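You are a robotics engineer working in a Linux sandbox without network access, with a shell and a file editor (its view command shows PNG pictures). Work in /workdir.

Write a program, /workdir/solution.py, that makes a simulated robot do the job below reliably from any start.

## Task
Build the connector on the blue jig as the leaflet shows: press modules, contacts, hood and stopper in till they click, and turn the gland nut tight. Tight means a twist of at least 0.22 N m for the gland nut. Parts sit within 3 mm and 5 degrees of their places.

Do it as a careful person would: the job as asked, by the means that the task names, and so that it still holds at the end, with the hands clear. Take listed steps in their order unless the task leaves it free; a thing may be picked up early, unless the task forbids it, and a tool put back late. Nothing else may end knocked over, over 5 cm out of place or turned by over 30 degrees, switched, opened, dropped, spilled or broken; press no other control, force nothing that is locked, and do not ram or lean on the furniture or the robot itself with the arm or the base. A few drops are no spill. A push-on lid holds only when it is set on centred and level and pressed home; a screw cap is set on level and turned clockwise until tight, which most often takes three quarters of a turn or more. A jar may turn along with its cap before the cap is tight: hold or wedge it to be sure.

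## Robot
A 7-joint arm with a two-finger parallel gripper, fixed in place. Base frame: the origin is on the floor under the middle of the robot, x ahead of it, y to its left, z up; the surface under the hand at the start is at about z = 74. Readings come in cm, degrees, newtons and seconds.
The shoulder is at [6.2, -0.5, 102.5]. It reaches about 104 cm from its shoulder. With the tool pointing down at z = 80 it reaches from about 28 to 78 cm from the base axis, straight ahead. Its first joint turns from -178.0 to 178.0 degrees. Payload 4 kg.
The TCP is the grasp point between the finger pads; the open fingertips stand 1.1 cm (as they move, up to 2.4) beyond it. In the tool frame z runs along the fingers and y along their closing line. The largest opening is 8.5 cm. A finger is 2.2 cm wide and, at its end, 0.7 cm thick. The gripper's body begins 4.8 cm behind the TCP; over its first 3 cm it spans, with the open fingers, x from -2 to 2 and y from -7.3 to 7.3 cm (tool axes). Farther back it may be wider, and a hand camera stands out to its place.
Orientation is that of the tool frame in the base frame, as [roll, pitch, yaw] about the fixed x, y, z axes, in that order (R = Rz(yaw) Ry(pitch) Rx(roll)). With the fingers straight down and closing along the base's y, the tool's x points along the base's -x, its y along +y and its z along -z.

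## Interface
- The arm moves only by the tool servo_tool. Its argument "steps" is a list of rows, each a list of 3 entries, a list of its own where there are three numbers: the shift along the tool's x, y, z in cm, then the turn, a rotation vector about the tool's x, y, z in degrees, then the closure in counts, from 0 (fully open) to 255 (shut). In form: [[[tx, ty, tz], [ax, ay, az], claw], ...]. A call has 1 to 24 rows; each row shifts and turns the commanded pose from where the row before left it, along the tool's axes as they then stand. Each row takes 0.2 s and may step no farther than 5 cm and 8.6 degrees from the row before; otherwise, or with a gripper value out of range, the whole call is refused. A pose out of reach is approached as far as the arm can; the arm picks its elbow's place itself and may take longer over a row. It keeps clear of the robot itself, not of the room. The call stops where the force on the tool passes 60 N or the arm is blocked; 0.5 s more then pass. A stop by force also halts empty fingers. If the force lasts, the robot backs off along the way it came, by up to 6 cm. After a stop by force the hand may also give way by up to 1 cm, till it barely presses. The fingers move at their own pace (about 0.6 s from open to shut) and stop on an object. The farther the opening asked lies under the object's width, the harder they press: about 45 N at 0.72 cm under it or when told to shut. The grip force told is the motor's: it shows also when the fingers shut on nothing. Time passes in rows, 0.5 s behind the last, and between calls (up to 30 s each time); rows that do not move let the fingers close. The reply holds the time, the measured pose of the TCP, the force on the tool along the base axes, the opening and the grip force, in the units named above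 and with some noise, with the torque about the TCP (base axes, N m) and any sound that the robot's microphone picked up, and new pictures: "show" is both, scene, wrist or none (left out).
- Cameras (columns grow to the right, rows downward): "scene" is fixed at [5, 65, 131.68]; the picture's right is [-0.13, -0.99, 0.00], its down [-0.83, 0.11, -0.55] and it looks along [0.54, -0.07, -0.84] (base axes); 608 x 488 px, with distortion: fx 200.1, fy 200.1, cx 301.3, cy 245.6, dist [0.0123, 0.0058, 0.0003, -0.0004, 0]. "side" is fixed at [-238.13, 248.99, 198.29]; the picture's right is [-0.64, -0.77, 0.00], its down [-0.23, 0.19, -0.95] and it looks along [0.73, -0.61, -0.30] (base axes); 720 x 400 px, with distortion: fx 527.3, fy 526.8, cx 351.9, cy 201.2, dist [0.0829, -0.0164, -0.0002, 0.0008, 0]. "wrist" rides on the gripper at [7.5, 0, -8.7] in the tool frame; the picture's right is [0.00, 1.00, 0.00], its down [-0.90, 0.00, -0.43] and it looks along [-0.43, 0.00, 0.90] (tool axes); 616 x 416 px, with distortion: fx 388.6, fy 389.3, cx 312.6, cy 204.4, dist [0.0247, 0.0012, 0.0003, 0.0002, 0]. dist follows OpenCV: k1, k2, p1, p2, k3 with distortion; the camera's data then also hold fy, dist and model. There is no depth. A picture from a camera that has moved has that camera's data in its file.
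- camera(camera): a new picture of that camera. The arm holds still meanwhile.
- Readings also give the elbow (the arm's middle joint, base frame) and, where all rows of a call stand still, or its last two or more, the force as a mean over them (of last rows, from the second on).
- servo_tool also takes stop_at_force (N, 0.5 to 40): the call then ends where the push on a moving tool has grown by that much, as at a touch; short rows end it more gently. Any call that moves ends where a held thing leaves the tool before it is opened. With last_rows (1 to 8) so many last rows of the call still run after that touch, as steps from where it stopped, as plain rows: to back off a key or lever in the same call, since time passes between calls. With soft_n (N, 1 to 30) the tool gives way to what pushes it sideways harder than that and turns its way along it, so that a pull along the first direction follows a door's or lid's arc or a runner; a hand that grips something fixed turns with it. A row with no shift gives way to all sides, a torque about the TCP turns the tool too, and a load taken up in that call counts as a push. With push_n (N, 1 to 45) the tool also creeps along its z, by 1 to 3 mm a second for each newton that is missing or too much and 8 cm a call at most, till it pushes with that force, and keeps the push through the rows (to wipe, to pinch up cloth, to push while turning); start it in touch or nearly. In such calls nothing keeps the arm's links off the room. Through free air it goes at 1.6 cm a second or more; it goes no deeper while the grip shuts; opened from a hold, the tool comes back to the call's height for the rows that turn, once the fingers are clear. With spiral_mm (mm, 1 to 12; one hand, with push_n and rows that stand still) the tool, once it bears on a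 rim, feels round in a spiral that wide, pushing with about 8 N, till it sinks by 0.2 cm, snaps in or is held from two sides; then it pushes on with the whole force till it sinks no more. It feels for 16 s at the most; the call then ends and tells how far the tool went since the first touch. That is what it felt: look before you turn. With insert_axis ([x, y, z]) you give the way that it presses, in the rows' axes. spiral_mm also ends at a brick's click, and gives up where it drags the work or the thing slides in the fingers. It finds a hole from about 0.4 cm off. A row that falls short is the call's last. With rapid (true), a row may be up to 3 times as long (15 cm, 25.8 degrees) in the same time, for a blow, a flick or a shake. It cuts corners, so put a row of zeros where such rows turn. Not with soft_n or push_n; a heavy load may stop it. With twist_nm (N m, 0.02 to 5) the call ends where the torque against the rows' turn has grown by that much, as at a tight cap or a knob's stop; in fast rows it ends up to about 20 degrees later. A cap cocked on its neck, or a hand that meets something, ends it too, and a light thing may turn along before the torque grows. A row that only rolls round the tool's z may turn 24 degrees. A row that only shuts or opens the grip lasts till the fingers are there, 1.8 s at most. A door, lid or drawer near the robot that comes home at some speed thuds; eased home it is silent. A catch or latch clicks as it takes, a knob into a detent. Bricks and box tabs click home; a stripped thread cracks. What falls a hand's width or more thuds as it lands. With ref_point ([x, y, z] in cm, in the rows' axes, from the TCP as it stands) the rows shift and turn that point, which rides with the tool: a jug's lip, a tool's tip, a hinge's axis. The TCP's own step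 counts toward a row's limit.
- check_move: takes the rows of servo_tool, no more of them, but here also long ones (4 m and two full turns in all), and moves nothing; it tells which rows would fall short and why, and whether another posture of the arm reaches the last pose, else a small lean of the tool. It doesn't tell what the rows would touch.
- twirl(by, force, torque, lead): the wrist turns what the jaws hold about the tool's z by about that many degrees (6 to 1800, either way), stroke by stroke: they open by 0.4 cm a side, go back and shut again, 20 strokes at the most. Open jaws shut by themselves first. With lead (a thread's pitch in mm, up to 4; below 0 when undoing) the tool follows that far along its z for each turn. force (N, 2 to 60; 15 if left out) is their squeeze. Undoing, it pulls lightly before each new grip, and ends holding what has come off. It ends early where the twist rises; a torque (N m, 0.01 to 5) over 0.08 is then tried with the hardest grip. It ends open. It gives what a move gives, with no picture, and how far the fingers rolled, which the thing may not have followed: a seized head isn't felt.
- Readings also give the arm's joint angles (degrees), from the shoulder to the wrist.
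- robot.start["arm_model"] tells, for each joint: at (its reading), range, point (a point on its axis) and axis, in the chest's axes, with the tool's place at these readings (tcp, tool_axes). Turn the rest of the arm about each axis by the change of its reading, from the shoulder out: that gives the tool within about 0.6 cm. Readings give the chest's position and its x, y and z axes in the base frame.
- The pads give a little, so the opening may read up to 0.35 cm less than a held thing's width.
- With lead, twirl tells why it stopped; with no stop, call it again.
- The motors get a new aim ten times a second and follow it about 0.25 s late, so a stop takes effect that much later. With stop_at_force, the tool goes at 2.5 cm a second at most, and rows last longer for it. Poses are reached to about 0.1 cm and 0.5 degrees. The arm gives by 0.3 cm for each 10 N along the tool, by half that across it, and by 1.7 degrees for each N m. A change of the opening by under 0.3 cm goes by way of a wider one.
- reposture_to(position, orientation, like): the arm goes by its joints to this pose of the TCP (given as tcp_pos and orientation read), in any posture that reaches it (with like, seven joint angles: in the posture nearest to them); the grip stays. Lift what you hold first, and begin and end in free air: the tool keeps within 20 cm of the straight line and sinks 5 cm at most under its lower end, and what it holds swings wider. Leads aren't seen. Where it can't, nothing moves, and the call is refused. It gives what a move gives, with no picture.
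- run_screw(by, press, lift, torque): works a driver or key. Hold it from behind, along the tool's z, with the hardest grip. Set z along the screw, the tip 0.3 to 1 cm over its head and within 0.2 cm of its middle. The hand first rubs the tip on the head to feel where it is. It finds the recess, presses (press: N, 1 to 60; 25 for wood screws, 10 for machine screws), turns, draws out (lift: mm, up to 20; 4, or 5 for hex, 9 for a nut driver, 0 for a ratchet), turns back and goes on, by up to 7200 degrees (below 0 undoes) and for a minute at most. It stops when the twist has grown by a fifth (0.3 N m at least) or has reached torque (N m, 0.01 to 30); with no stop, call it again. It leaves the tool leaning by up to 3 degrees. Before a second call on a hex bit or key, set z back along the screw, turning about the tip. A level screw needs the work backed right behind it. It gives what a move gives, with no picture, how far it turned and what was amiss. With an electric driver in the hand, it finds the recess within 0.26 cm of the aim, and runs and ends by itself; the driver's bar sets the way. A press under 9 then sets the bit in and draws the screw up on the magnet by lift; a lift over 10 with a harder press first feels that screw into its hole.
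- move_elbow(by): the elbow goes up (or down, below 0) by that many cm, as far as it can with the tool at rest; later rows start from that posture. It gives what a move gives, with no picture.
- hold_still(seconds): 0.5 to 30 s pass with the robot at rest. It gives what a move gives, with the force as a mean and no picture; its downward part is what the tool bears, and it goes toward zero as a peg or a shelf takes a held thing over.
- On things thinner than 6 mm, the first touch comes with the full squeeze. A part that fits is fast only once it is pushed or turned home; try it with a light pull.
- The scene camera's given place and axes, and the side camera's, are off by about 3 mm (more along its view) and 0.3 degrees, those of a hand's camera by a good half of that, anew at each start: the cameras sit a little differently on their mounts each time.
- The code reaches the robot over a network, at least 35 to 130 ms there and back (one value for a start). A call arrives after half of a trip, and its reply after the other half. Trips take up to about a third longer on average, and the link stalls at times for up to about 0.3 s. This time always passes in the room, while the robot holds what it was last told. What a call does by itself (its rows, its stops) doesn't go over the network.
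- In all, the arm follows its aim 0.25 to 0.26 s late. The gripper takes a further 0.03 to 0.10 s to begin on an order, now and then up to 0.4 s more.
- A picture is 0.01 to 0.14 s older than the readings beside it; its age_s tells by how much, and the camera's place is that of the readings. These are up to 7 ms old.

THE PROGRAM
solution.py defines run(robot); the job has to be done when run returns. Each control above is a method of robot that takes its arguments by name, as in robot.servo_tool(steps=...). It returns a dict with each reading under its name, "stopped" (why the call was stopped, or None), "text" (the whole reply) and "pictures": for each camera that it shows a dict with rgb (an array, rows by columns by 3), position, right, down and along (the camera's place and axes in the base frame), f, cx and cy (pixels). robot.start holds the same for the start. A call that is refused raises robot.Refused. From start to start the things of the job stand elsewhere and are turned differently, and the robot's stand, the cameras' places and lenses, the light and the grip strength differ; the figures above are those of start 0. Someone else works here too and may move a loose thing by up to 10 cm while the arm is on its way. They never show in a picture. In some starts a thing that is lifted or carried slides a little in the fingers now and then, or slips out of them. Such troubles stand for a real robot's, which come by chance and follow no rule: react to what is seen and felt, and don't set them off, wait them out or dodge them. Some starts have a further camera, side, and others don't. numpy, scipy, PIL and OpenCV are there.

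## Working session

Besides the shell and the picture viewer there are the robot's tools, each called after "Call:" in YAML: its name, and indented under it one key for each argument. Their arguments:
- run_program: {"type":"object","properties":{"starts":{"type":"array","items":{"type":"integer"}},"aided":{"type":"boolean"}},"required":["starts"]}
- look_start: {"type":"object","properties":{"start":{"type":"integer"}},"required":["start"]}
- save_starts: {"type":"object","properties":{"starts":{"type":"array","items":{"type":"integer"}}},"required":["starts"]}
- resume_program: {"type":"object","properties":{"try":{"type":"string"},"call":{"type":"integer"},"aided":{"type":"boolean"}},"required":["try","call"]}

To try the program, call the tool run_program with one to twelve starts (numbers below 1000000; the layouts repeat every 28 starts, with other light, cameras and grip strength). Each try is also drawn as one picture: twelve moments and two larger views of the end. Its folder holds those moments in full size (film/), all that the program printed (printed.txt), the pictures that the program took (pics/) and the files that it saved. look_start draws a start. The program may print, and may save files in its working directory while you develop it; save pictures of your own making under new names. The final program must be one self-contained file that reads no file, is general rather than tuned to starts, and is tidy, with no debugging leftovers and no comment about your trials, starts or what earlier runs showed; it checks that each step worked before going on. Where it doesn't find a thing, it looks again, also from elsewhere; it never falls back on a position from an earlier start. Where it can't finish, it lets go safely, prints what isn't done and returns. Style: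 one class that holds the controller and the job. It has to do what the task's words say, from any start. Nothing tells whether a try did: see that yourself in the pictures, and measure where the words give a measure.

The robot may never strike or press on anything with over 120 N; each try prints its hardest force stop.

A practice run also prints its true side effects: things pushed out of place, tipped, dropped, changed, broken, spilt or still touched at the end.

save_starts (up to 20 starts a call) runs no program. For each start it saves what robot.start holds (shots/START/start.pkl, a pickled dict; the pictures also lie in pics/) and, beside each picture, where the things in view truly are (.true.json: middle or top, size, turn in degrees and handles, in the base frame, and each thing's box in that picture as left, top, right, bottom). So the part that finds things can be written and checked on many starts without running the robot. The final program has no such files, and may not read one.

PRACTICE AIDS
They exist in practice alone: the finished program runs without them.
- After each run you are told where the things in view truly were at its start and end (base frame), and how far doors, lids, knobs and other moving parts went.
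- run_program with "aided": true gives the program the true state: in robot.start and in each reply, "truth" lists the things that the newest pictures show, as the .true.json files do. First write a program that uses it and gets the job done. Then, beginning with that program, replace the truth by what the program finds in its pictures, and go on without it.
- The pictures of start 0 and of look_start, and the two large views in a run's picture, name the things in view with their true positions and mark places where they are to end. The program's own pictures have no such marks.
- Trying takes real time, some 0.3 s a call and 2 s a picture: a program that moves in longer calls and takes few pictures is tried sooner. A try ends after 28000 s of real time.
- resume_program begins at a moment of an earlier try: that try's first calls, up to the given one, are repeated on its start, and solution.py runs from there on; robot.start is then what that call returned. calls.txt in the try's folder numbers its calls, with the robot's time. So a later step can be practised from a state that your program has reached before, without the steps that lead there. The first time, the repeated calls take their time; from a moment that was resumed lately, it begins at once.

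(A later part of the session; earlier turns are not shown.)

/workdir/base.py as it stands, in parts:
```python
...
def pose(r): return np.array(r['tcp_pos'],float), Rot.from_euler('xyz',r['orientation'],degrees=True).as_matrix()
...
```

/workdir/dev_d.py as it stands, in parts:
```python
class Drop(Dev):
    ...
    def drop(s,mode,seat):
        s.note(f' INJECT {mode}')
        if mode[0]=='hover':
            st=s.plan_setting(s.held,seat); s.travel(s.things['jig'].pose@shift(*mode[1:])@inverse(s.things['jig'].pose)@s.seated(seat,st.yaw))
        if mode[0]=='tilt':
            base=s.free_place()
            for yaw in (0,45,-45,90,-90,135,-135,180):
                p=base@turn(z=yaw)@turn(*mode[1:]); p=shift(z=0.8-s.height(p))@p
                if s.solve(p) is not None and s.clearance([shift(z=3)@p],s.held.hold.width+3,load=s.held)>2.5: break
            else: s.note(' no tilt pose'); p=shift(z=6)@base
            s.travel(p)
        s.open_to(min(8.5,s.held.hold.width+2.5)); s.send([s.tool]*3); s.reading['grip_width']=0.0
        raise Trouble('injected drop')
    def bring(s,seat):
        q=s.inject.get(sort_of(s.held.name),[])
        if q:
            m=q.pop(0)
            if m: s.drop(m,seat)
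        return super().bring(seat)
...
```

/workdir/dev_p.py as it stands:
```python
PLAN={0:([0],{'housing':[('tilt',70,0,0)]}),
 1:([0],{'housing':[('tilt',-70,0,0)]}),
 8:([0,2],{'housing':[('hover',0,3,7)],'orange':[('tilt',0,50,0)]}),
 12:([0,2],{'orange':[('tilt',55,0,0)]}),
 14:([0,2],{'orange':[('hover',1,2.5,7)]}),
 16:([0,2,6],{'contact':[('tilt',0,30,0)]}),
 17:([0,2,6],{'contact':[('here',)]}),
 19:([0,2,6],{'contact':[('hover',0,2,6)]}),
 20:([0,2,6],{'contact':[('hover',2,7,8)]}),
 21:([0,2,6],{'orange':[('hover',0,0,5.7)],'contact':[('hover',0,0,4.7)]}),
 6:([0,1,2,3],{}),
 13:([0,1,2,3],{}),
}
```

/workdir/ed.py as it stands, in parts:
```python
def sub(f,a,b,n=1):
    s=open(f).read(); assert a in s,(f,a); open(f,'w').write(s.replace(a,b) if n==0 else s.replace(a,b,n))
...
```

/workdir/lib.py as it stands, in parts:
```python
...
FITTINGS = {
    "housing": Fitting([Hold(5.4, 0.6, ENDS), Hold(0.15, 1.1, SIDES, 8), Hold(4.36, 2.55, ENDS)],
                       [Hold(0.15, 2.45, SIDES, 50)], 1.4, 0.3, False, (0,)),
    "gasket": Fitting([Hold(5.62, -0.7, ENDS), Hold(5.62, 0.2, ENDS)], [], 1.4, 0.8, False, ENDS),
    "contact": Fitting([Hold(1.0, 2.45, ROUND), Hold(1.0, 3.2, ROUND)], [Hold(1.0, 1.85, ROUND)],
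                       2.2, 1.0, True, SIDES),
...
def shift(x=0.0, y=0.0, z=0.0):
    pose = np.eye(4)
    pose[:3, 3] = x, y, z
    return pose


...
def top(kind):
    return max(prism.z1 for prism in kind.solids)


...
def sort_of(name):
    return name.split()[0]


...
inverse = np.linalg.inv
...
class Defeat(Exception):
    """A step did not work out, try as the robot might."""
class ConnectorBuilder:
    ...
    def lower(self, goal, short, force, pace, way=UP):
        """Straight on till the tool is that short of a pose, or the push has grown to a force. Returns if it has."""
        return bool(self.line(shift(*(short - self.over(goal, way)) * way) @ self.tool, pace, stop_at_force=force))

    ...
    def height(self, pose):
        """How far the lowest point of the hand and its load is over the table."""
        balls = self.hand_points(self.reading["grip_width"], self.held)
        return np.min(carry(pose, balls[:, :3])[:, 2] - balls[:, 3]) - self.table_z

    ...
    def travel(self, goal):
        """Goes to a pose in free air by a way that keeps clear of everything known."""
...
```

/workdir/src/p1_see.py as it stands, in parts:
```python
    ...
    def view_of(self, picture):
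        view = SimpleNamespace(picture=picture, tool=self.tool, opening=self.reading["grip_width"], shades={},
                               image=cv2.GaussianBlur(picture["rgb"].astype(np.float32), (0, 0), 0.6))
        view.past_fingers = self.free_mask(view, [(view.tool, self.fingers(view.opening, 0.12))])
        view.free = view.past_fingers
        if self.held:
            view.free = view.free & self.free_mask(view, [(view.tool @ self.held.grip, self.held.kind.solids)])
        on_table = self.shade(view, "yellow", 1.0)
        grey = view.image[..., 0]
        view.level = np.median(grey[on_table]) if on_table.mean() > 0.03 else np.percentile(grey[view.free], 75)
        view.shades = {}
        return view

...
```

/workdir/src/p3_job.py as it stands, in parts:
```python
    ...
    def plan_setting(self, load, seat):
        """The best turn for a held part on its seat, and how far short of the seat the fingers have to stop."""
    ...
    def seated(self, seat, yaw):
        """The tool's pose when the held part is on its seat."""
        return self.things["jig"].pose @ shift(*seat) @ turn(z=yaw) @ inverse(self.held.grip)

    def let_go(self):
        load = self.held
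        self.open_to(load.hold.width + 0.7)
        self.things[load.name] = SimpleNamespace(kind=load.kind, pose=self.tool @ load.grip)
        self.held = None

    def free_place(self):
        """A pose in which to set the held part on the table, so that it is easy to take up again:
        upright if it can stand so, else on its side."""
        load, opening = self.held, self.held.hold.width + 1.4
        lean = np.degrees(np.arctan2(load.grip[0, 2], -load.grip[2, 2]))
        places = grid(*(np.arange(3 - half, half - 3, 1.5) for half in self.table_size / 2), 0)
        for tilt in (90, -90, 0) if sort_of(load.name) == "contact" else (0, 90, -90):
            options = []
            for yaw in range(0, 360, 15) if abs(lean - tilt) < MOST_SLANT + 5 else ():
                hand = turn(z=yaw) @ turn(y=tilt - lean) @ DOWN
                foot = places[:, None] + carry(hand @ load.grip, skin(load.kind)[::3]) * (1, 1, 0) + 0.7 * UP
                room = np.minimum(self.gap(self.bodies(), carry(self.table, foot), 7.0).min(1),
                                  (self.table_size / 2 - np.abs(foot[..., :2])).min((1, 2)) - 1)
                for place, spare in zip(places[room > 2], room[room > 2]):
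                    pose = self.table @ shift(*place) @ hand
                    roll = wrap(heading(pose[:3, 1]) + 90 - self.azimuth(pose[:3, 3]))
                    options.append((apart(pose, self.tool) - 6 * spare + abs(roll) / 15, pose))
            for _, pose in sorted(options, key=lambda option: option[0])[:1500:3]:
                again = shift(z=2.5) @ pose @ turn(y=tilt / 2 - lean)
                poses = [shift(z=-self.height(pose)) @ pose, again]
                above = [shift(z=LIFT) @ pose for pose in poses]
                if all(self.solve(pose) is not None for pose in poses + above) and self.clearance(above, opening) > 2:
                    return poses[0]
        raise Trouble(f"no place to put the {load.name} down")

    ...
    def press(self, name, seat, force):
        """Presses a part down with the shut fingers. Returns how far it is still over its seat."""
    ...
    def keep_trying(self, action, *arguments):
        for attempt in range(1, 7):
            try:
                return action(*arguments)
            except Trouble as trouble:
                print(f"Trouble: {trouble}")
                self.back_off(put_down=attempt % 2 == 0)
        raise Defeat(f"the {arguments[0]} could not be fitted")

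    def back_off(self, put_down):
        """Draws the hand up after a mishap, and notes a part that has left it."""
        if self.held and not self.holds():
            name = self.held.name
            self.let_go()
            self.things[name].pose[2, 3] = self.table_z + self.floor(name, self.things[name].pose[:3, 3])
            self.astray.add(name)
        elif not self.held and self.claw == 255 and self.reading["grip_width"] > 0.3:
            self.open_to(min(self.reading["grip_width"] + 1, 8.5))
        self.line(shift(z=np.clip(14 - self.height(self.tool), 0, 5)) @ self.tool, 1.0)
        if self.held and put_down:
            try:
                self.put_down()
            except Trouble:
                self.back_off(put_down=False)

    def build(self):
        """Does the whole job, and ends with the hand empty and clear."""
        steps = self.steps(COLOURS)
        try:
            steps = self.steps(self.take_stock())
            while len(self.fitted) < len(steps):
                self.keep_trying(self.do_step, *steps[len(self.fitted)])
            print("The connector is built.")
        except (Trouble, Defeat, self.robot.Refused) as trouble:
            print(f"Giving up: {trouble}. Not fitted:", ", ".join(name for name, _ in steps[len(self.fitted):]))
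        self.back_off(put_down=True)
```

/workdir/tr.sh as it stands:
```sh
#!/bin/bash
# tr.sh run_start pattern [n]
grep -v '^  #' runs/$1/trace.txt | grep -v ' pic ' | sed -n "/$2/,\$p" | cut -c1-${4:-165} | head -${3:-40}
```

```bash
cd /workdir && python - <<'E'
exec(open('ed.py').read())
sub(J,"np.arange(3 - half, half - 3, 1.5)","np.arange(3 - half, half - 3, 2)")
sub(J,"[:1500:3]","[:1000:2]")
sub(J,"            except Trouble as trouble:\n                print(f\"Trouble","            except (Trouble, self.robot.Refused) as trouble:\n                print(f\"Trouble")
sub(J,'''            except Trouble:
                self.back_off(put_down=False)
''','''            except (Trouble, self.robot.Refused):
                self.back_off(put_down=False)
''')
sub(J,'''        self.back_off(put_down=True)
''','''        self.back_off(put_down=True)
        if self.held:
            self.lower(self.tool, -self.height(self.tool), 3, 0.3)
            self.let_go()
            self.back_off(put_down=False)
''') if False else None
s=open(J).read().rstrip('\n')
open(J,'w').write(s+'''
        if self.held:
            self.lower(self.tool, -self.height(self.tool), 3, 0.3)
            self.let_go()
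            self.back_off(put_down=False)
''')
sub('dev_d.py',"        if mode[0]=='tilt':","""        if mode[0]=='seat':
            st=s.plan_setting(s.held,seat); h=max(FITTINGS[sort_of(s.held.name)].mouth,top(s.kinds['jig'])-seat[2])+2.5
            s.travel(s.things['jig'].pose@shift(*mode[1:],h)@inverse(s.things['jig'].pose)@s.seated(seat,st.yaw))
        if mode[0]=='tilt':""")
sub('dev_d.py',"    def bring(s,seat):","""    def press(s,name,*a):
        r=super().press(name,*a)
        if name in ('hood','stopper') and abs(r)<0.4 and len(s.subset)<18: s.clicked=True
        return r
    def do_step(s,*a):
        if s.reading['time']>CAP: raise Defeat('time cap')
        super().do_step(*a)
    def bring(s,seat):""")
open('dev_p.py','w').write('''CAP=800
PLAN={0:([0],{'housing':[('tilt',70,0,0)]}),
 1:([0],{'housing':[('tilt',-70,0,0)]}),
 6:([0,1,2,3],{}),
 13:([0,1,2,4],{'blue':[('seat',.5,1)]}),
 21:([0,1,2,6],{'orange':[('seat',0,0)],'contact':[('seat',0,0)]}),
 19:([0,2,6],{'contact':[('hover',0,2,6)]}),
 20:([0,2,3,6,7,8],{'contact':[0,0,('seat',.6,.3)]}),
 14:([0,1,2,3,4],{'gasket':[('seat',.8,.8)],'white':[('seat',.7,.7)],'blue':[('seat',0,5)]}),
 12:([0,1,14,15],{'hood':[('seat',.5,.7)],'grommet':[('seat',.6,.6)]}),
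 17:([0,1,14,15,16],{'grommet':[('seat',0,0)],'nut':[('seat',1.2,.5)]}),
 8:([0,14,15,17],{'grommet':[('seat',1,2)],'stopper':[('seat',1,1)]}),
 16:([0,2,6],{'contact':[('tilt',0,30,0)]}),
}
''')
E
./build.sh "dev.py dev_id.py dev_p.py dev_d.py"; python -c "import solution"; tail -15 src/p3_job.py
```

```text
    def build(self):
        """Does the whole job, and ends with the hand empty and clear."""
        steps = self.steps(COLOURS)
        try:
            steps = self.steps(self.take_stock())
            while len(self.fitted) < len(steps):
                self.keep_trying(self.do_step, *steps[len(self.fitted)])
            print("The connector is built.")
        except (Trouble, Defeat, self.robot.Refused) as trouble:
            print(f"Giving up: {trouble}. Not fitted:", ", ".join(name for name, _ in steps[len(self.fitted):]))
        self.back_off(put_down=True)
        if self.held:
            self.lower(self.tool, -self.height(self.tool), 3, 0.3)
            self.let_go()
            self.back_off(put_down=False)
```

Call:
run_program:
  starts: [0,1,6,13,21,19,20,14,12,17,8,16]
  aided: true

```text
start 0: the program ran to its end; ended at 297 s after 97 calls; force stops 0; side effects: none; picture: runs/030_start0/film.png
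truly, at the start (base frame, cm): connector jig middle [26.9, 32.9, 75.4], turned 102.0 degrees; connector housing middle [67.9, 18.7, 78.1], turned -35.0 degrees; housing gasket middle [62.9, 11.7, 76.5], turned -35.0 degrees; rubber grommet middle [6.6, 64.7, 78.0], turned -43.0 degrees; orange module middle [17.7, 61.3, 79.0], turned -43.0 degrees; power contact middle [-0.6, 57.1, 76.7], turned -43.0 degrees; power contact middle [3.0, 60.9, 76.7], turned -43.0 degrees; white module middle [10.2, 68.5, 79.0], turned -43.0 degrees; power contact middle [3.2, 53.6, 76.7], turned -43.0 degrees; power contact middle [6.8, 57.4, 76.7], turned -43.0 degrees; blue module middle [21.5, 57.8, 79.0], turned -43.0 degrees; power contact middle [7.0, 50.0, 76.7], turned -43.0 degrees; power contact middle [10.6, 53.8, 76.7], turned -43.0 degrees; green module middle [13.9, 64.9, 79.0], turned -43.0 degrees; power contact middle [10.8, 46.4, 76.7], turned -43.0 degrees; power contact middle [14.4, 50.2, 76.7], turned -43.0 degrees
truly, at the end (base frame, cm): connector jig middle [26.9, 32.9, 75.4], turned 102.0 degrees; connector housing middle [27.0, 32.9, 77.3], turned -78.0 degrees; housing gasket middle [62.9, 11.7, 76.5], turned -35.0 degrees; rubber grommet middle [6.6, 64.7, 78.0], turned -43.0 degrees; orange module middle [17.7, 61.3, 79.0], turned -43.0 degrees; power contact middle [-0.6, 57.1, 76.7], turned -43.0 degrees; power contact middle [3.0, 60.9, 76.7], turned -43.0 degrees; white module middle [10.2, 68.5, 79.0], turned -43.0 degrees; power contact middle [3.2, 53.6, 76.7], turned -43.0 degrees; power contact middle [6.8, 57.4, 76.7], turned -43.0 degrees; blue module middle [21.5, 57.8, 79.0], turned -43.0 degrees; power contact middle [7.0, 50.0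, 76.7], turned -43.0 degrees; power contact middle [10.6, 53.8, 76.7], turned -43.0 degrees; green module middle [13.9, 64.9, 79.0], turned -43.0 degrees; power contact middle [10.8, 46.4, 76.7], turned -43.0 degrees; power contact middle [14.4, 50.2, 76.7], turned -43.0 degrees
[0] {'housing': [('tilt', 70, 0, 0)]}
Trouble: injected drop
Trouble: the housing is not home
The connector is built.

start 1: the program ran to its end; ended at 364 s after 125 calls; force stops 0; side effects: none; picture: runs/030_start1/film.png
truly, at the start (base frame, cm): connector jig middle [25.8, 29.8, 75.4], turned -22.0 degrees; connector housing middle [60.7, 1.2, 78.1], turned -43.0 degrees; housing gasket middle [54.9, -5.1, 76.5], turned -43.0 degrees; rubber grommet middle [9.1, 59.0, 78.0], turned -45.0 degrees; orange module middle [18.3, 48.3, 79.0], turned 12.0 degrees; power contact middle [5.4, 55.3, 76.7], turned -45.0 degrees; white module middle [12.7, 62.6, 79.0], turned -45.0 degrees; power contact middle [5.4, 47.9, 76.7], turned -45.0 degrees; power contact middle [9.1, 51.6, 76.7], turned -45.0 degrees; blue module middle [20.9, 55.8, 79.0], turned -135.0 degrees; power contact middle [9.1, 44.3, 76.7], turned -45.0 degrees; power contact middle [12.7, 47.9, 76.7], turned -45.0 degrees; green module middle [16.4, 59.0, 79.0], turned -45.0 degrees; power contact middle [12.7, 40.6, 76.7], turned -45.0 degrees; power contact middle [16.4, 44.3, 76.7], turned -45.0 degrees; connector hood middle [66.6, 7.5, 80.2], turned -43.0 degrees
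truly, at the end (base frame, cm): connector jig middle [30.4, 23.1, 75.4], turned -21.0 degrees; connector housing middle [30.4, 23.1, 77.3], turned -21.0 degrees; housing gasket middle [54.9, -5.1, 76.5], turned -43.0 degrees; orange module middle [18.3, 48.3, 79.0], turned 12.0 degrees; white module middle [12.7, 62.6, 79.0], turned -45.0 degrees; blue module middle [20.9, 55.8, 79.0], turned -135.0 degrees; green module middle [16.4, 59.0, 79.0], turned -45.0 degrees; connector hood middle [66.6, 7.5, 80.2], turned -43.0 degrees; gland nut middle [14.6, 53.5, 78.0], turned -45.0 degrees; connector leaflet middle [46.2, 39.0, 87.3], turned -44.0 degrees; connector shell rest middle [60.7, 1.2, 75.1], turned -43.0 degrees; connector parts block middle [12.7, 51.6, 75.6], turned -45.0 degrees
[0] {'housing': [('tilt', -70, 0, 0)]}
Trouble: injected drop
Trouble: the housing is not home
The connector is built.

start 6: the program ran to its end; ended at 555 s after 252 calls; force stops 0; side effects: none; picture: runs/030_start6/film.png
truly, at the start (base frame, cm): connector jig middle [37.3, 32.6, 75.4], turned -140.0 degrees; connector housing middle [49.9, 15.7, 75.9], turned 73.0 degrees; housing gasket middle [69.3, 3.7, 76.5], turned -38.0 degrees; orange module middle [27.6, 56.8, 79.0], turned -47.0 degrees; white module middle [20.5, 64.4, 79.0], turned -47.0 degrees; blue module middle [31.1, 53.0, 79.0], turned -47.0 degrees; green module middle [24.0, 60.6, 79.0], turned -47.0 degrees; connector hood middle [90.2, 14.9, 78.6], turned -97.0 degrees; gland nut middle [22.0, 55.1, 78.0], turned -47.0 degrees; connector shell rest middle [74.6, 10.5, 75.1], turned -38.0 degrees
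truly, at the end (base frame, cm): connector jig middle [37.3, 32.6, 75.4], turned -140.0 degrees; connector housing middle [37.3, 32.6, 77.3], turned -140.0 degrees; housing gasket middle [37.3, 32.6, 78.1], turned 41.0 degrees; orange module middle [40.9, 35.7, 78.3], turned -140.0 degrees; white module middle [38.5, 33.6, 78.3], turned -139.0 degrees; blue module middle [31.1, 53.0, 79.0], turned -47.0 degrees; green module middle [24.0, 60.6, 79.0], turned -47.0 degrees; connector hood middle [90.2, 14.9, 78.6], turned -97.0 degrees; gland nut middle [22.0, 55.1, 78.0], turned -47.0 degrees; connector leaflet middle [57.9, 43.7, 87.3], turned -45.0 degrees; connector parts block middle [20.1, 53.3, 75.6], turned -47.0 degrees; connector shell rest middle [74.6, 10.5, 75.1], turned -38.0 degrees
[0, 1, 2, 3] {}
The first module does not click: turning the housing round.
The connector is built.

start 13: the program ran to its end; ended at 631 s after 268 calls; force stops 0; side effects: none; picture: runs/030_start13/film.png
truly, at the start (base frame, cm): connector jig middle [29.4, 36.2, 75.4], turned 151.0 degrees; connector housing middle [46.8, 23.6, 75.9], turned 98.0 degrees; housing gasket middle [60.2, 1.1, 76.5], turned -48.0 degrees; orange module middle [24.7, 66.0, 79.0], turned -35.0 degrees; white module middle [16.1, 72.0, 79.0], turned -35.0 degrees; blue module middle [28.9, 63.1, 79.0], turned -35.0 degrees; connector hood middle [72.8, 12.8, 80.2], turned -48.0 degrees; gland nut middle [16.7, 63.8, 78.0], turned 38.0 degrees; connector shell rest middle [66.5, 6.9, 75.1], turned -48.0 degrees; connector leaflet middle [53.6, 45.7, 87.3], turned -45.0 degrees
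truly, at the end (base frame, cm): connector jig middle [29.4, 36.2, 75.4], turned 151.0 degrees; connector housing middle [29.4, 36.2, 77.3], turned 151.0 degrees; housing gasket middle [29.5, 36.3, 78.1], turned -29.0 degrees; orange module middle [33.6, 34.0, 78.3], turned 151.0 degrees; white module middle [16.1, 72.0, 79.0], turned -35.0 degrees; blue module middle [28.1, 37.0, 78.3], turned 151.0 degrees; connector hood middle [72.8, 12.7, 80.2], turned -48.0 degrees; gland nut middle [16.7, 63.8, 78.0], turned 38.0 degrees; connector leaflet middle [53.6, 45.7, 87.3], turned -45.0 degrees; connector parts block middle [18.1, 61.1, 75.6], turned -35.0 degrees
[0, 1, 2, 4] {'blue': [('seat', 0.5, 1)]}
The first module does not click: turning the housing round.
Trouble: injected drop
The connector is built.

start 21: the program ran to its end; ended at 367 s after 148 calls; force stops 0; side effects: none; picture: runs/030_start21/film.png
truly, at the start (base frame, cm): connector jig middle [42.6, 8.6, 75.4], turned 179.0 degrees; connector housing middle [54.9, -30.2, 78.1], turned -97.0 degrees; housing gasket middle [46.4, -29.2, 76.5], turned -97.0 degrees; rubber grommet middle [53.3, 47.8, 78.0], turned -84.0 degrees; orange module middle [59.5, 38.0, 79.0], turned -84.0 degrees; power contact middle [42.9, 46.7, 76.7], turned -84.0 degrees; power contact middle [48.1, 47.2, 76.7], turned -84.0 degrees; white module middle [58.4, 48.3, 79.0], turned -84.0 degrees; power contact middle [43.5, 41.5, 76.7], turned -84.0 degrees; power contact middle [48.6, 42.1, 76.7], turned -84.0 degrees; blue module middle [56.5, 32.6, 79.0], turned -33.0 degrees; power contact middle [44.0, 36.3, 76.7], turned -84.0 degrees; power contact middle [49.2, 36.9, 76.7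], turned -84.0 degrees; green module middle [59.0, 43.2, 79.0], turned -84.0 degrees; power contact middle [44.6, 31.2, 76.7], turned -84.0 degrees; power contact middle [49.7, 31.7, 76.7], turned -84.0 degrees
truly, at the end (base frame, cm): connector jig middle [42.6, 8.6, 75.4], turned 179.0 degrees; connector housing middle [42.6, 8.6, 77.3], turned 179.0 degrees; housing gasket middle [42.5, 8.6, 78.1], turned -1.0 degrees; orange module middle [47.3, 8.5, 78.3], turned 179.0 degrees; white module middle [58.4, 48.3, 79.0], turned -84.0 degrees; blue module middle [56.5, 32.7, 79.0], turned -33.0 degrees; power contact middle [47.3, 9.4, 80.7], turned -35.0 degrees; green module middle [59.0, 43.2, 79.0], turned -84.0 degrees; connector hood middle [63.5, -31.2, 80.2], turned -97.0 degrees; gland nut middle [53.2, 37.8, 78.0], turned -83.0 degrees; connector leaflet middle [65.9, 5.1, 87.3], turned -88.0 degrees; connector parts block middle [51.5, 39.8, 75.6], turned -84.0 degrees; connector shell rest middle [54.9, -30.2, 75.1], turned -97.0 degrees
[0, 1, 2, 6] {'orange': [('seat', 0, 0)], 'contact': [('seat', 0, 0)]}
Trouble: injected drop
Trouble: injected drop
The connector is built.

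start 19: the program ran to its end; ended at 920 s after 305 calls; force stops 0; side effects: none; picture: runs/030_start19/film.png
truly, at the start (base frame, cm): connector jig middle [39.3, 7.3, 75.4], turned 161.0 degrees; connector housing middle [49.4, -29.1, 78.1], turned -81.0 degrees; housing gasket middle [40.9, -30.4, 76.5], turned -81.0 degrees; rubber grommet middle [47.7, 45.8, 78.0], turned -92.0 degrees; orange module middle [52.4, 35.2, 79.0], turned -92.0 degrees; power contact middle [37.3, 46.2, 76.7], turned -92.0 degrees; power contact middle [42.5, 46.0, 76.7], turned -92.0 degrees; white module middle [52.9, 45.6, 79.0], turned -92.0 degrees; power contact middle [37.1, 41.0, 76.7], turned -92.0 degrees; power contact middle [42.3, 40.8, 76.7], turned -92.0 degrees; blue module middle [52.2, 30.0, 79.0], turned -92.0 degrees; power contact middle [36.9, 35.8, 76.7], turned -92.0 degrees; power contact middle [42.1, 35.6, 76.7], turned -92.0 degrees; green module middle [52.7, 40.4, 79.0], turned -92.0 degrees; power contact middle [36.7, 30.6, 76.7], turned -92.0 degrees; power contact middle [41.9, 30.4, 76.7], turned -92.0 degrees
truly, at the end (base frame, cm): connector jig middle [39.3, 7.3, 75.4], turned 161.0 degrees; connector housing middle [39.3, 7.3, 77.3], turned 161.0 degrees; housing gasket middle [40.9, -30.4, 76.5], turned -81.0 degrees; rubber grommet middle [47.6, 45.8, 78.0], turned -92.0 degrees; orange module middle [43.8, 5.8, 78.3], turned 160.0 degrees; power contact middle [37.2, 46.2, 76.7], turned -92.0 degrees; power contact middle [42.4, 46.0, 76.7], turned -92.0 degrees; white module middle [52.8, 45.6, 79.0], turned -92.0 degrees; power contact middle [37.0, 41.0, 76.7], turned -92.0 degrees; power contact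 middle [42.2, 40.8, 76.7], turned -92.0 degrees; blue module middle [52.2, 30.0, 79.0], turned -92.0 degrees; power contact middle [36.8, 35.8, 76.7], turned -92.0 degrees; power contact middle [40.3, -1.5, 74.5], turned -15.0 degrees; green module middle [52.6, 40.4, 79.0], turned -92.0 degrees; power contact middle [36.6, 30.6, 76.7], turned -92.0 degrees; power contact middle [41.8, 30.4, 76.7], turned -92.0 degrees
[0, 2, 6] {'contact': [('hover', 0, 2, 6)]}
Trouble: injected drop
Trouble: the contact 6 is not home
Trouble: the contact 6 is not where it was
Trouble: the contact 6 is not where it was
Trouble: the contact 6 is not where it was
Giving up: time cap. Not fitted: contact

start 20: the program ran to its end; ended at 735 s after 351 calls; force stops 0; side effects: cn contact7 is still touched; picture: runs/030_start20/film.png
truly, at the start (base frame, cm): connector jig middle [22.5, 28.8, 75.4], turned 134.0 degrees; connector housing middle [53.3, 11.9, 78.1], turned -48.0 degrees; housing gasket middle [46.9, 6.1, 76.5], turned -48.0 degrees; rubber grommet middle [3.4, 71.6, 78.0], turned -43.0 degrees; orange module middle [14.5, 68.3, 79.0], turned -43.0 degrees; power contact middle [-3.7, 64.0, 76.7], turned -43.0 degrees; power contact middle [-0.2, 67.8, 76.7], turned -43.0 degrees; white module middle [6.9, 75.4, 79.0], turned -43.0 degrees; power contact middle [0.1, 60.5, 76.7], turned -43.0 degrees; power contact middle [3.6, 64.3, 76.7], turned -43.0 degrees; blue module middle [15.3, 60.3, 79.0], turned 42.0 degrees; power contact middle [3.9, 56.9, 76.7], turned -43.0 degrees; power contact middle [7.4, 60.7, 76.7], turned -43.0 degrees; green module middle [10.7, 71.8, 79.0], turned -43.0 degrees; power contact middle [7.6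, 53.4, 76.7], turned -43.0 degrees; power contact middle [11.2, 57.1, 76.7], turned -43.0 degrees
truly, at the end (base frame, cm): connector jig middle [22.5, 28.8, 75.4], turned 134.0 degrees; connector housing middle [22.5, 28.9, 77.3], turned 134.0 degrees; housing gasket middle [46.9, 6.1, 76.5], turned -48.0 degrees; rubber grommet middle [3.4, 71.5, 78.0], turned -43.0 degrees; orange module middle [25.8, 25.5, 78.3], turned -46.0 degrees; power contact middle [-3.7, 63.9, 76.7], turned -43.0 degrees; power contact middle [-0.2, 67.7, 76.7], turned -43.0 degrees; white module middle [23.6, 27.7, 78.3], turned -46.0 degrees; power contact middle [0.1, 60.4, 76.7], turned -43.0 degrees; power contact middle [3.6, 64.2, 76.7], turned -43.0 degrees; blue module middle [15.3, 60.3, 79.0], turned 42.0 degrees; power contact middle [3.9, 56.8, 76.7], turned -43.0 degrees; power contact middle [26.4, 26.1, 80.6], turned -89.0 degrees; green module middle [10.7, 71.8, 79.0], turned -43.0 degrees; power contact middle [25.1, 24.8, 80.6], turned -79.0 degrees; power contact middle [11.8, 10.4, 74.5], turned 147.0 degrees
[0, 2, 3, 6, 7, 8] {'contact': [0, 0, ('seat', 0.6, 0.3)]}
Trouble: the contact 0 has left the fingers
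Trouble: injected drop
Trouble: stopped on the way: stopped in row 20: the held thing left the tool; the commanded pose is now the measured one
Trouble: the contact 4 is not to be found
Trouble: the contact 4 is not to be found
Trouble: the contact 4 is not to be found
Trouble: the contact 4 is not to be found
Giving up: the contact could not be fitted. Not fitted: contact

start 14: the program ran to its end; ended at 241 s after 87 calls; force stops 0; side effects: none; picture: runs/030_start14/film.png
truly, at the start (base frame, cm): connector jig middle [39.0, 7.7, 75.4], turned -119.0 degrees; connector housing middle [44.4, -35.3, 78.1], turned -97.0 degrees; housing gasket middle [35.9, -34.2, 76.5], turned -97.0 degrees; orange module middle [48.0, 31.8, 79.0], turned -89.0 degrees; white module middle [47.8, 42.2, 79.0], turned -89.0 degrees; blue module middle [48.1, 26.6, 79.0], turned -89.0 degrees; green module middle [47.9, 37.0, 79.0], turned -89.0 degrees; power contact middle [37.7, 26.5, 76.7], turned -89.0 degrees; connector hood middle [61.8, -36.1, 78.7], turned 41.0 degrees; gland nut middle [42.7, 34.4, 78.0], turned -89.0 degrees; connector leaflet middle [61.1, 0.0, 87.3], turned -88.0 degrees
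truly, at the end (base frame, cm): connector jig middle [39.0, 7.7, 75.4], turned -119.0 degrees; connector housing middle [39.0, 7.7, 77.3], turned -119.0 degrees; housing gasket middle [41.0, 5.9, 77.7], turned 50.0 degrees; orange module middle [48.0, 31.8, 79.0], turned -89.0 degrees; white module middle [47.8, 42.2, 79.0], turned -89.0 degrees; blue module middle [48.1, 26.6, 79.0], turned -89.0 degrees; green module middle [47.9, 37.0, 79.0], turned -89.0 degrees; connector hood middle [61.9, -36.1, 78.7], turned 41.0 degrees; gland nut middle [42.7, 34.4, 78.0], turned -89.0 degrees; connector leaflet middle [61.1, 0.0, 87.3], turned -88.0 degrees; connector parts block middle [40.1, 34.3, 75.6], turned -89.0 degrees; connector shell rest middle [44.4, -35.3, 75.1], turned -97.0 degrees
[0, 1, 2, 3, 4] {'gasket': [('seat', 0.8, 0.8)], 'white': [('seat', 0.7, 0.7)], 'blue': [('seat', 0, 5)]}
Trouble: injected drop
Trouble: no way to hold the gasket
Trouble: no way to hold the gasket
Trouble: no way to hold the gasket
Trouble: no way to hold the gasket
Trouble: no way to hold the gasket
Giving up: the gasket could not be fitted. Not fitted: gasket, orange, white, blue

start 12: the program ran to its end; ended at 869 s after 265 calls; force stops 0; side effects: cn hood on the floor; picture: runs/030_start12/film.png
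truly, at the start (base frame, cm): connector jig middle [39.1, 36.5, 75.4], turned 122.0 degrees; connector housing middle [59.1, 19.3, 78.1], turned -42.0 degrees; housing gasket middle [53.3, 12.9, 76.5], turned -42.0 degrees; rubber grommet middle [5.9, 73.6, 78.0], turned -36.0 degrees; orange module middle [17.3, 65.4, 79.0], turned 42.0 degrees; power contact middle [-0.2, 65.1, 76.7], turned -36.0 degrees; power contact middle [2.8, 69.4, 76.7], turned -36.0 degrees; white module middle [8.9, 77.8, 79.0], turned -36.0 degrees; power contact middle [4.0, 62.1, 76.7], turned -36.0 degrees; power contact middle [7.1, 66.3, 76.7], turned -36.0 degrees; blue module middle [21.6, 68.7, 79.0], turned -36.0 degrees; power contact middle [8.3, 59.1, 76.7], turned -36.0 degrees; power contact middle [11.3, 63.3, 76.7], turned -36.0 degrees; green module middle [13.1, 74.8, 79.0], turned -36.0 degrees; connector hood middle [64.8, 25.7, 80.2], turned -42.0 degrees; gland nut middle [12.2, 69.1, 78.0], turned -36.0 degrees
truly, at the end (base frame, cm): connector jig middle [39.1, 36.5, 75.4], turned 122.0 degrees; connector housing middle [39.1, 36.5, 77.3], turned 122.0 degrees; housing gasket middle [39.2, 36.5, 78.1], turned 122.0 degrees; rubber grommet middle [5.9, 73.6, 78.0], turned -36.0 degrees; orange module middle [17.3, 65.4, 79.0], turned 42.0 degrees; power contact middle [-0.2, 65.1, 76.7], turned -36.0 degrees; power contact middle [2.8, 69.4, 76.7], turned -36.0 degrees; white module middle [8.9, 77.8, 79.0], turned -36.0 degrees; power contact middle [4.0, 62.1, 76.7], turned -36.0 degrees; power contact middle [7.1, 66.3, 76.7], turned -36.0 degrees; blue module middle [21.6, 68.7, 79.0], turned -36.0 degrees; power contact middle [8.3, 59.1, 76.7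], turned -36.0 degrees; power contact middle [11.3, 63.3, 76.7], turned -36.0 degrees; green module middle [13.1, 74.8, 79.0], turned -36.0 degrees; connector hood middle [18.2, 29.2, 2.6], turned 67.0 degrees; gland nut middle [12.2, 69.1, 78.0], turned -36.0 degrees
[0, 1, 14, 15] {'hood': [('seat', 0.5, 0.7)], 'grommet': [('seat', 0.6, 0.6)]}
Trouble: injected drop
Trouble: the hood is not to be found
Trouble: the hood is not to be found
Trouble: the hood is not to be found
Trouble: the hood is not to be found
Trouble: the hood is not to be found
Giving up: the hood could not be fitted. Not fitted: hood, grommet

start 17: the program ran to its end; ended at 326 s after 161 calls; force stops 0; side effects: none; picture: runs/030_start17/film.png
truly, at the start (base frame, cm): connector jig middle [26.4, 26.9, 75.4], turned 113.0 degrees; connector housing middle [65.4, 10.3, 78.1], turned -42.0 degrees; housing gasket middle [59.6, 3.8, 76.5], turned -42.0 degrees; rubber grommet middle [6.8, 58.5, 78.0], turned -43.0 degrees; orange module middle [18.0, 55.3, 79.0], turned -43.0 degrees; power contact middle [-0.3, 50.8, 76.7], turned -43.0 degrees; power contact middle [3.3, 54.7, 76.7], turned -43.0 degrees; white module middle [10.3, 62.3, 79.0], turned -43.0 degrees; power contact middle [3.6, 47.3, 76.7], turned -43.0 degrees; power contact middle [7.1, 51.1, 76.7], turned -43.0 degrees; blue module middle [21.8, 51.7, 79.0], turned -43.0 degrees; power contact middle [7.4, 43.8, 76.7], turned -43.0 degrees; power contact middle [10.9, 47.6, 76.7], turned -43.0 degrees; green module middle [14.1, 58.8, 79.0], turned -43.0 degrees; power contact middle [11.2, 40.3, 76.7], turned -43.0 degrees; power contact middle [14.8, 44.1, 76.7], turned -43.0 degrees
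truly, at the end (base frame, cm): connector jig middle [26.4, 26.9, 75.4], turned 113.0 degrees; connector housing middle [26.4, 26.9, 77.3], turned 113.0 degrees; housing gasket middle [26.4, 26.9, 78.1], turned 113.0 degrees; rubber grommet middle [37.8, 25.2, 74.9], turned 119.0 degrees; orange module middle [18.0, 55.3, 79.0], turned -43.0 degrees; power contact middle [-0.3, 50.8, 76.7], turned -43.0 degrees; power contact middle [3.3, 54.7, 76.7], turned -43.0 degrees; white module middle [10.3, 62.3, 79.0], turned -43.0 degrees; power contact middle [3.6, 47.3, 76.7], turned -43.0 degrees; power contact middle [7.1, 51.1, 76.7], turned -43.0 degrees; blue module middle [21.8, 51.7, 79.0], turned -43.0 degrees; power contact middle [7.4, 43.8, 76.7], turned -43.0 degrees; power contact middle [10.9, 47.6, 76.7], turned -43.0 degrees; green module middle [14.1, 58.8, 79.0], turned -43.0 degrees; power contact middle [11.2, 40.3, 76.7], turned -43.0 degrees; power contact middle [14.8, 44.1, 76.7], turned -43.0 degrees
[0, 1, 14, 15, 16] {'grommet': [('seat', 0, 0)], 'nut': [('seat', 1.2, 0.5)]}
Trouble: injected drop
Trouble: the grommet is not home
Trouble: the grommet is not home
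Trouble: the grommet is not home
Trouble: the grommet is not home
Trouble: the grommet is not home
Giving up: the grommet could not be fitted. Not fitted: grommet, nut

start 8: the program ran to its end; ended at 280 s after 135 calls; force stops 0; side effects: none; picture: runs/030_start8/film.png
truly, at the start (base frame, cm): connector jig middle [45.5, 24.7, 75.4], turned -147.0 degrees; connector housing middle [66.4, 7.7, 78.1], turned -38.0 degrees; housing gasket middle [61.1, 1.0, 76.5], turned -38.0 degrees; orange module middle [24.6, 61.6, 79.0], turned -43.0 degrees; white module middle [17.0, 68.7, 79.0], turned -43.0 degrees; blue module middle [25.9, 55.8, 79.0], turned -140.0 degrees; green module middle [20.8, 65.1, 79.0], turned -43.0 degrees; connector hood middle [75.7, 20.2, 78.0], turned -46.0 degrees; gland nut middle [19.1, 59.6, 78.0], turned -43.0 degrees; gland stopper middle [27.9, 38.5, 75.3], turned 35.0 degrees; connector leaflet middle [54.4, 47.3, 87.3], turned -45.0 degrees; connector parts block middle [17.3, 57.7, 75.6], turned -43.0 degrees; connector shell rest middle [66.4, 7.7, 75.1], turned -38.0 degrees
truly, at the end (base frame, cm): connector jig middle [45.5, 24.7, 75.4], turned -147.0 degrees; connector housing middle [45.5, 24.7, 77.3], turned -146.0 degrees; housing gasket middle [61.1, 1.0, 76.5], turned -38.0 degrees; rubber grommet middle [45.8, 22.3, 86.3], turned -117.0 degrees; orange module middle [24.6, 61.6, 79.0], turned -43.0 degrees; white module middle [17.0, 68.7, 79.0], turned -43.0 degrees; blue module middle [25.9, 55.8, 79.0], turned -140.0 degrees; green module middle [20.8, 65.2, 79.0], turned -43.0 degrees; connector hood middle [45.5, 24.7, 82.5], turned 33.0 degrees; gland nut middle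 [19.1, 59.6, 78.0], turned -43.0 degrees; connector leaflet middle [54.4, 47.3, 87.3], turned -45.0 degrees; connector shell rest middle [66.4, 7.7, 75.1], turned -38.0 degrees
[0, 14, 15, 17] {'grommet': [('seat', 1, 2)], 'stopper': [('seat', 1, 1)]}
Trouble: injected drop
Trouble: the grommet is not home
Trouble: the grommet is not home
Trouble: the grommet is not home
Trouble: the grommet is not home
Trouble: the grommet is not home
Giving up: the grommet could not be fitted. Not fitted: grommet, stopper

start 16: the program ran to its end; ended at 917 s after 288 calls; force stops 0; side effects: none; picture: runs/030_start16/film.png
truly, at the start (base frame, cm): connector jig middle [40.2, 20.1, 75.4], turned -69.0 degrees; connector housing middle [63.7, 6.1, 78.1], turned -35.0 degrees; housing gasket middle [58.7, -0.9, 76.5], turned -35.0 degrees; rubber grommet middle [12.1, 66.3, 78.0], turned -41.0 degrees; orange module middle [23.4, 63.5, 79.0], turned -41.0 degrees; power contact middle [5.4, 58.4, 76.7], turned -41.0 degrees; power contact middle [8.8, 62.4, 76.7], turned -41.0 degrees; white module middle [15.5, 70.3, 79.0], turned -41.0 degrees; power contact middle [9.3, 55.1, 76.7], turned -41.0 degrees; power contact middle [12.7, 59.0, 76.7], turned -41.0 degrees; blue module middle [27.4, 60.1, 79.0], turned -41.0 degrees; power contact middle [13.3, 51.7, 76.7], turned -41.0 degrees; power contact middle [16.7, 55.6, 76.7], turned -41.0 degrees; green module middle [19.5, 66.9, 79.0], turned -41.0 degrees; connector hood middle [79.1, 13.5, 78.6], turned -83.0 degrees; gland nut middle [18.1, 61.3, 78.0], turned -41.0 degrees
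truly, at the end (base frame, cm): connector jig middle [40.2, 20.1, 75.4], turned -69.0 degrees; connector housing middle [40.3, 20.2, 77.3], turned -69.0 degrees; housing gasket middle [58.7, -0.9, 76.5], turned -35.0 degrees; rubber grommet middle [12.1, 66.3, 78.0], turned -41.0 degrees; orange module middle [38.5, 24.6, 78.3], turned -69.0 degrees; power contact middle [5.4, 58.4, 76.7], turned -41.0 degrees; power contact middle [8.8, 62.4, 76.7], turned -41.0 degrees; white module middle [15.5, 70.3, 79.0], turned -41.0 degrees; power contact middle [9.3, 55.1, 76.7], turned -41.0 degrees; power contact middle [12.7, 59.0, 76.7], turned -41.0 degrees; blue module middle [27.4, 60.1, 79.0], turned -41.0 degrees; power contact middle [13.3, 51.7, 76.7], turned -41.0 degrees; power contact middle [13.0, 38.3, 74.5], turned 45.0 degrees; green module middle [19.5, 66.9, 79.0], turned -41.0 degrees; power contact middle [17.2, 48.3, 76.7], turned -41.0 degrees; power contact middle [20.6, 52.2, 76.7], turned -41.0 degrees
[0, 2, 6] {'contact': [('tilt', 0, 30, 0)]}
Trouble: injected drop
Trouble: the contact 5 is not where it was
Trouble: the contact 5 is not where it was
Giving up: time cap. Not fitted: contact
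```

```bash
cd /workdir; ./tr.sh 030_start19 INJECT 32 150; echo; ./tr.sh 030_start16 INJECT 14 150; echo; ./tr.sh 030_start0 INJECT 22 150;echo; ./tr.sh 030_start14 INJECT 9 150; echo; ./tr.sh 030_start17 INJECT 8 150
```

```text
 INJECT ('hover', 0, 2, 6)
 TROUBLE injected drop
== CK contact call 87 t=201.8 cpu=66
 track jig True m0.76 s0.84 [ 0.04 -0.02  0.    0.    0.    0.27] [39.31  7.32 75.37] err [ 0.01  0.02 -0.03] yaw -0.3 tilt 0.0/0
 lies_on False m0.41 s0.67 [ 0.   -0.01 -0.05  0.08  0.02  0.  ] [43.23  4.69 82.77] err [-1.07 -0.51  1.67] yaw -0.0 tilt 0.3/90
 find contact 6 True 0.66 [44.33  5.13 81.09] err [ 0.03 -0.07 -0.01] yaw -0.0 tilt 90.0/90
 find contact 6 True 0.81 [44.31  5.16 81.11] err [ 0.01 -0.04  0.01] yaw 0.0 tilt 90.0/90
 plan contact 6 (1.0, 1.85) yaw 180 lean -45 roll 10 slant 46 cost 12.03 cpu 1
 track contact 6 True m0.71 s0.89 [ 0.05 -0.03  0.    0.    0.   -0.58] [44.34  5.14 81.11] err [ 0.04 -0.06  0.01] yaw -0.0 tilt 90.0/90
 hold m0.52 s0.45 [0.03 0.06 0.05 0.   0.2  0.  ] moved [-0.29  0.08  0.53] -2.9 [43.94  6.1  85.17] err [-0.16 -0.4  -0.13] yaw 0.0 tilt 2.9/3
 track jig True m0.69 s0.40 [0.05 0.01 0.   0.   0.   0.07] [39.36  7.32 75.37] err [ 0.06  0.02 -0.03] yaw -0.3 tilt 0.0/0
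 inserted left 1.25 clicked False
 pressed left -1.31 clicked False
 pressed left -1.16 clicked False
 TROUBLE the contact 6 is not home
== CK contact call 132 t=317.3 cpu=87
 track jig True m0.79 s0.83 [-0.02 -0.01  0.    0.    0.   -0.07] [39.34  7.31 75.37] err [ 0.04  0.01 -0.03] yaw -0.3 tilt 0.0/0
 lies_on False m0.25 s0.67 [ 0.02 -0.01 -0.03  0.05  0.15  0.  ] [44.03  6.64 79.42] err [3.73 8.14 4.92] yaw 0.0 tilt 0.0/90
 find contact 6 True 0.51 [40.38 -1.67 74.51] err [ 0.08 -0.17  0.01] yaw -0.0 tilt 90.0/90
 find contact 6 True 0.82 [40.33 -1.49 74.49] err [ 0.03  0.01 -0.01] yaw 0.0 tilt 90.0/90
 plan contact 6 (1.0, 1.85) yaw 0 lean 45 roll 0 slant 45 cost 19.78 cpu 4
 track contact 6 False m0.95 s0.80 [0.   0.12 0.   0.   0.   0.52] [40.33 -1.49 74.49] err [ 0.03  0.01 -0.01] yaw 0.0 tilt 90.0/90
 find contact 6 True 0.71 [40.33 -1.48 74.51] err [0.03 0.02 0.01] yaw 0.0 tilt 90.0/90
 find contact 6 True 0.82 [40.32 -1.47 74.49] err [ 0.02  0.03 -0.01] yaw -0.0 tilt 90.0/90
 plan contact 6 (1.0, 1.85) yaw 0 lean 45 roll 0 slant 45 cost 19.78 cpu 3
 track contact 6 False m0.86 s0.80 [0.02 0.11 0.   0.   0.   0.77] [40.32 -1.47 74.49] err [ 0.02  0.03 -0.01] yaw -0.0 tilt 90.0/90
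 find contact 6 True 0.64 [40.44 -1.52 74.49] err [ 0.14 -0.02 -0.01] yaw 0.0 tilt 90.0/90
 find contact 6 True 0.79 [40.32 -1.5  74.49] err [ 0.02 -0.   -0.01] yaw -0.0 tilt 90.0/90
 plan contact 6 (1.0, 1.85) yaw 0 lean 45 roll 0 slant 45 cost 19.78 cpu 4
 track contact 6 False m0.93 s0.80 [-0.01  0.1   0.    0.    0.    0.8 ] [40.32 -1.5  74.49] err [ 0.02 -0.   -0.01] yaw -0.0 tilt 90.0/90
 find contact 6 True 0.65 [40.55 -1.57 74.55] err [ 0.25 -0.07  0.05] yaw 0.0 tilt 90.1/90
 find contact 6 True 0.78 [40.32 -1.51 74.51] err [ 0.02 -0.01  0.01] yaw -0.0 tilt 90.0/90

 INJECT ('tilt', 0, 30, 0)
 TROUBLE injected drop
== CK contact call 84 t=209.4 cpu=67
 find contact 5 True 0.68 [11.19 39.92 74.5 ] err [-0.11 -0.08  0.  ] yaw -0.0 tilt 90.0/90
 find contact 5 True 0.72 [11.25 39.95 74.53] err [-0.05 -0.05  0.03] yaw 0.0 tilt 90.0/90
 plan contact 5 (1.0, 1.85) yaw 0 lean 45 roll 0 slant 45 cost 19.89 cpu 3
 track contact 5 False m0.79 s0.82 [-0.09 -0.01  0.    0.    0.    0.16] [11.25 39.95 74.53] err [-0.05 -0.05  0.03] yaw 0.0 tilt 90.0/90
 find contact 5 True 0.73 [11.2  39.94 74.5 ] err [-0.1  -0.06  0.  ] yaw -0.0 tilt 90.0/90
 find contact 5 True 0.72 [11.26 39.92 74.42] err [-0.04 -0.08 -0.08] yaw 0.0 tilt 91.4/90
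 plan contact 5 (1.0, 1.85) yaw 345 lean 45 roll 10 slant 46 cost 24.11 cpu 3
 track contact 5 True m0.76 s0.82 [ 0.2   0.09  0.    0.    0.   -0.97] [11.44 40.04 74.42] err [ 0.14  0.04 -0.08] yaw 0.0 tilt 91.4/90
 hold m0.89 s0.34 [ 0.    0.05 -0.09  0.    1.28  0.  ] moved [ 0.07  0.05 -0.06] 1.3 [12.88 38.52 77.99] err [-0.02 -0.08 -0.01] yaw -0.0 tilt 88.8/8
 put down contact 5 [12.87 38.39 74.42] err [-0.03 -0.11 -0.08] yaw -0.0 tilt 88.6/90
 find contact 5 True 0.50 [12.94 38.67 74.51] err [0.04 0.17 0.01] yaw 0.0 tilt 90.3/90

 INJECT ('tilt', 70, 0, 0)
 TROUBLE injected drop
== CK housing call 40 t=143.4 cpu=69
 hold m0.10 s0.44 [-0.    0.01 -0.16  0.   -1.21  0.  ] moved [-0.  0.  0.] -0.0 [26.95 32.92 81.16] err [-16.45   7.82   5.26] yaw 10.5 tilt 0.4/0
 track jig True m0.98 s0.43 [ 0.04 -0.    0.    0.    0.   -0.11] [26.97 32.86 75.41] err [ 0.07 -0.04  0.01] yaw 0.3 tilt 0.0/0
 hold m0.11 s0.44 [-0.    0.05 -0.13  0.   -1.98  0.  ] moved [-0.  0.  0.] -0.0 [27.06 32.85 81.21] err [-16.34   7.75   5.31] yaw 10.5 tilt 0.1/0
 inserted left -0.80 clicked False
 track jig True m1.00 s0.78 [0.03 0.02 0.   0.   0.   0.07] [27.   32.88 75.41] err [ 0.1  -0.02  0.01] yaw 0.4 tilt 0.0/0
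 lies_on False m0.07 s0.55 [-0.01 -0.03  0.17  0.09  0.04  0.02] [27.01 32.93 76.51] err [-16.39   7.83   0.61] yaw 10.0 tilt 0.0/0
 TROUBLE the housing is not home
== CK housing call 55 t=170.0 cpu=73
 track jig True m0.89 s1.00 [-0.09 -0.03  0.    0.    0.    0.05] [26.91 32.85 75.41] err [ 0.01 -0.05  0.01] yaw 0.4 tilt 0.0/0
 lies_on False m0.15 s0.74 [-0.01 -0.08 -0.19  0.52 -0.06 -0.07] [27.01 32.93 76.51] err [-16.39   7.83   0.61] yaw 10.0 tilt 0.0/0
 find housing True 0.48 [43.34 28.27 75.97] err [-0.06  3.17  0.07] yaw 0.8 tilt 3.2/0
 find housing True 0.93 [43.39 25.08 75.91] err [-0.01 -0.02  0.01] yaw -0.1 tilt 0.0/0
 plan housing (5.4, 0.6) yaw 0 lean 0 roll 0 slant 0 cost 0.92 cpu 0
 track housing True m0.76 s0.64 [ 0.06 -0.03  0.    0.    0.   -0.03] [43.45 25.05 75.91] err [ 0.05 -0.05  0.01] yaw -0.1 tilt 0.0/0
 hold m0.94 s0.38 [ 0.01  0.03 -0.75  0.   -0.05  0.  ] moved [0.01 0.03 0.05] -0.1 [26.86 32.8  81.01] err [ 0.06 -0.   -0.09] yaw 0.4 tilt 0.4/0
 track jig True m0.99 s0.51 [ 0.05  0.04  0.    0.    0.   -0.27] [26.96 32.89 75.41] err [ 0.06 -0.01  0.01] yaw 0.1 tilt 0.0/0
 hold m0.81 s0.37 [ 0.01  0.02 -0.15  0.    0.5   0.  ] moved [ 0.02  0.02 -0.15] 0.5 [27.09 32.75 81.26] err [ 0.09 -0.05  0.16] yaw 0.4 tilt 0.7/0
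 inserted left 0.14 clicked False
 track jig True m0.86 s0.75 [-0.01 -0.04  0.    0.    0.    0.27] [26.95 32.85 75.41] err [ 0.05 -0.05  0.01] yaw 0.4 tilt 0.0/0

 INJECT ('seat', 0.8, 0.8)
 TROUBLE injected drop
== CK gasket call 61 t=159.2 cpu=55
 track jig True m0.81 s0.70 [ 0.04 -0.02  0.    0.    0.   -0.04] [39.02  7.7  75.39] err [ 0.02 -0.   -0.01] yaw -0.3 tilt 0.0/0
 lies_on False m0.40 s0.68 [ 0.02  0.1   0.25  0.14 -0.07 -0.  ] [39.41  6.64 79.54] err [-1.59  0.74  1.84] yaw 10.4 tilt 0.2/48
 find gasket True 0.46 [41.08  5.88 77.68] err [ 0.08 -0.02 -0.02] yaw -0.4 tilt 46.8/48
 find gasket True 0.47 [41.12  5.87 77.6 ] err [ 0.12 -0.03 -0.1 ] yaw 0.2 tilt 47.2/48
 TROUBLE no way to hold the gasket
== CK gasket call 78 t=228.5 cpu=91

 INJECT ('seat', 0, 0)
 TROUBLE injected drop
== CK grommet call 108 t=246.7 cpu=69
 track jig True m0.88 s0.38 [-0.   -0.02  0.    0.    0.    0.09] [26.42 26.88 75.38] err [ 0.02 -0.02 -0.02] yaw 0.3 tilt 0.0/0
 lies_on True m1.00 s1.00 [ 0.   -0.   -0.1   0.    0.01  0.  ] [26.42 26.88 86.18] err [-11.38   1.68  11.28] yaw 0.0 tilt 0.0/90
 pressed left -1.04 clicked True
 TROUBLE the grommet is not home
== CK grommet call 117 t=259.8 cpu=70
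```

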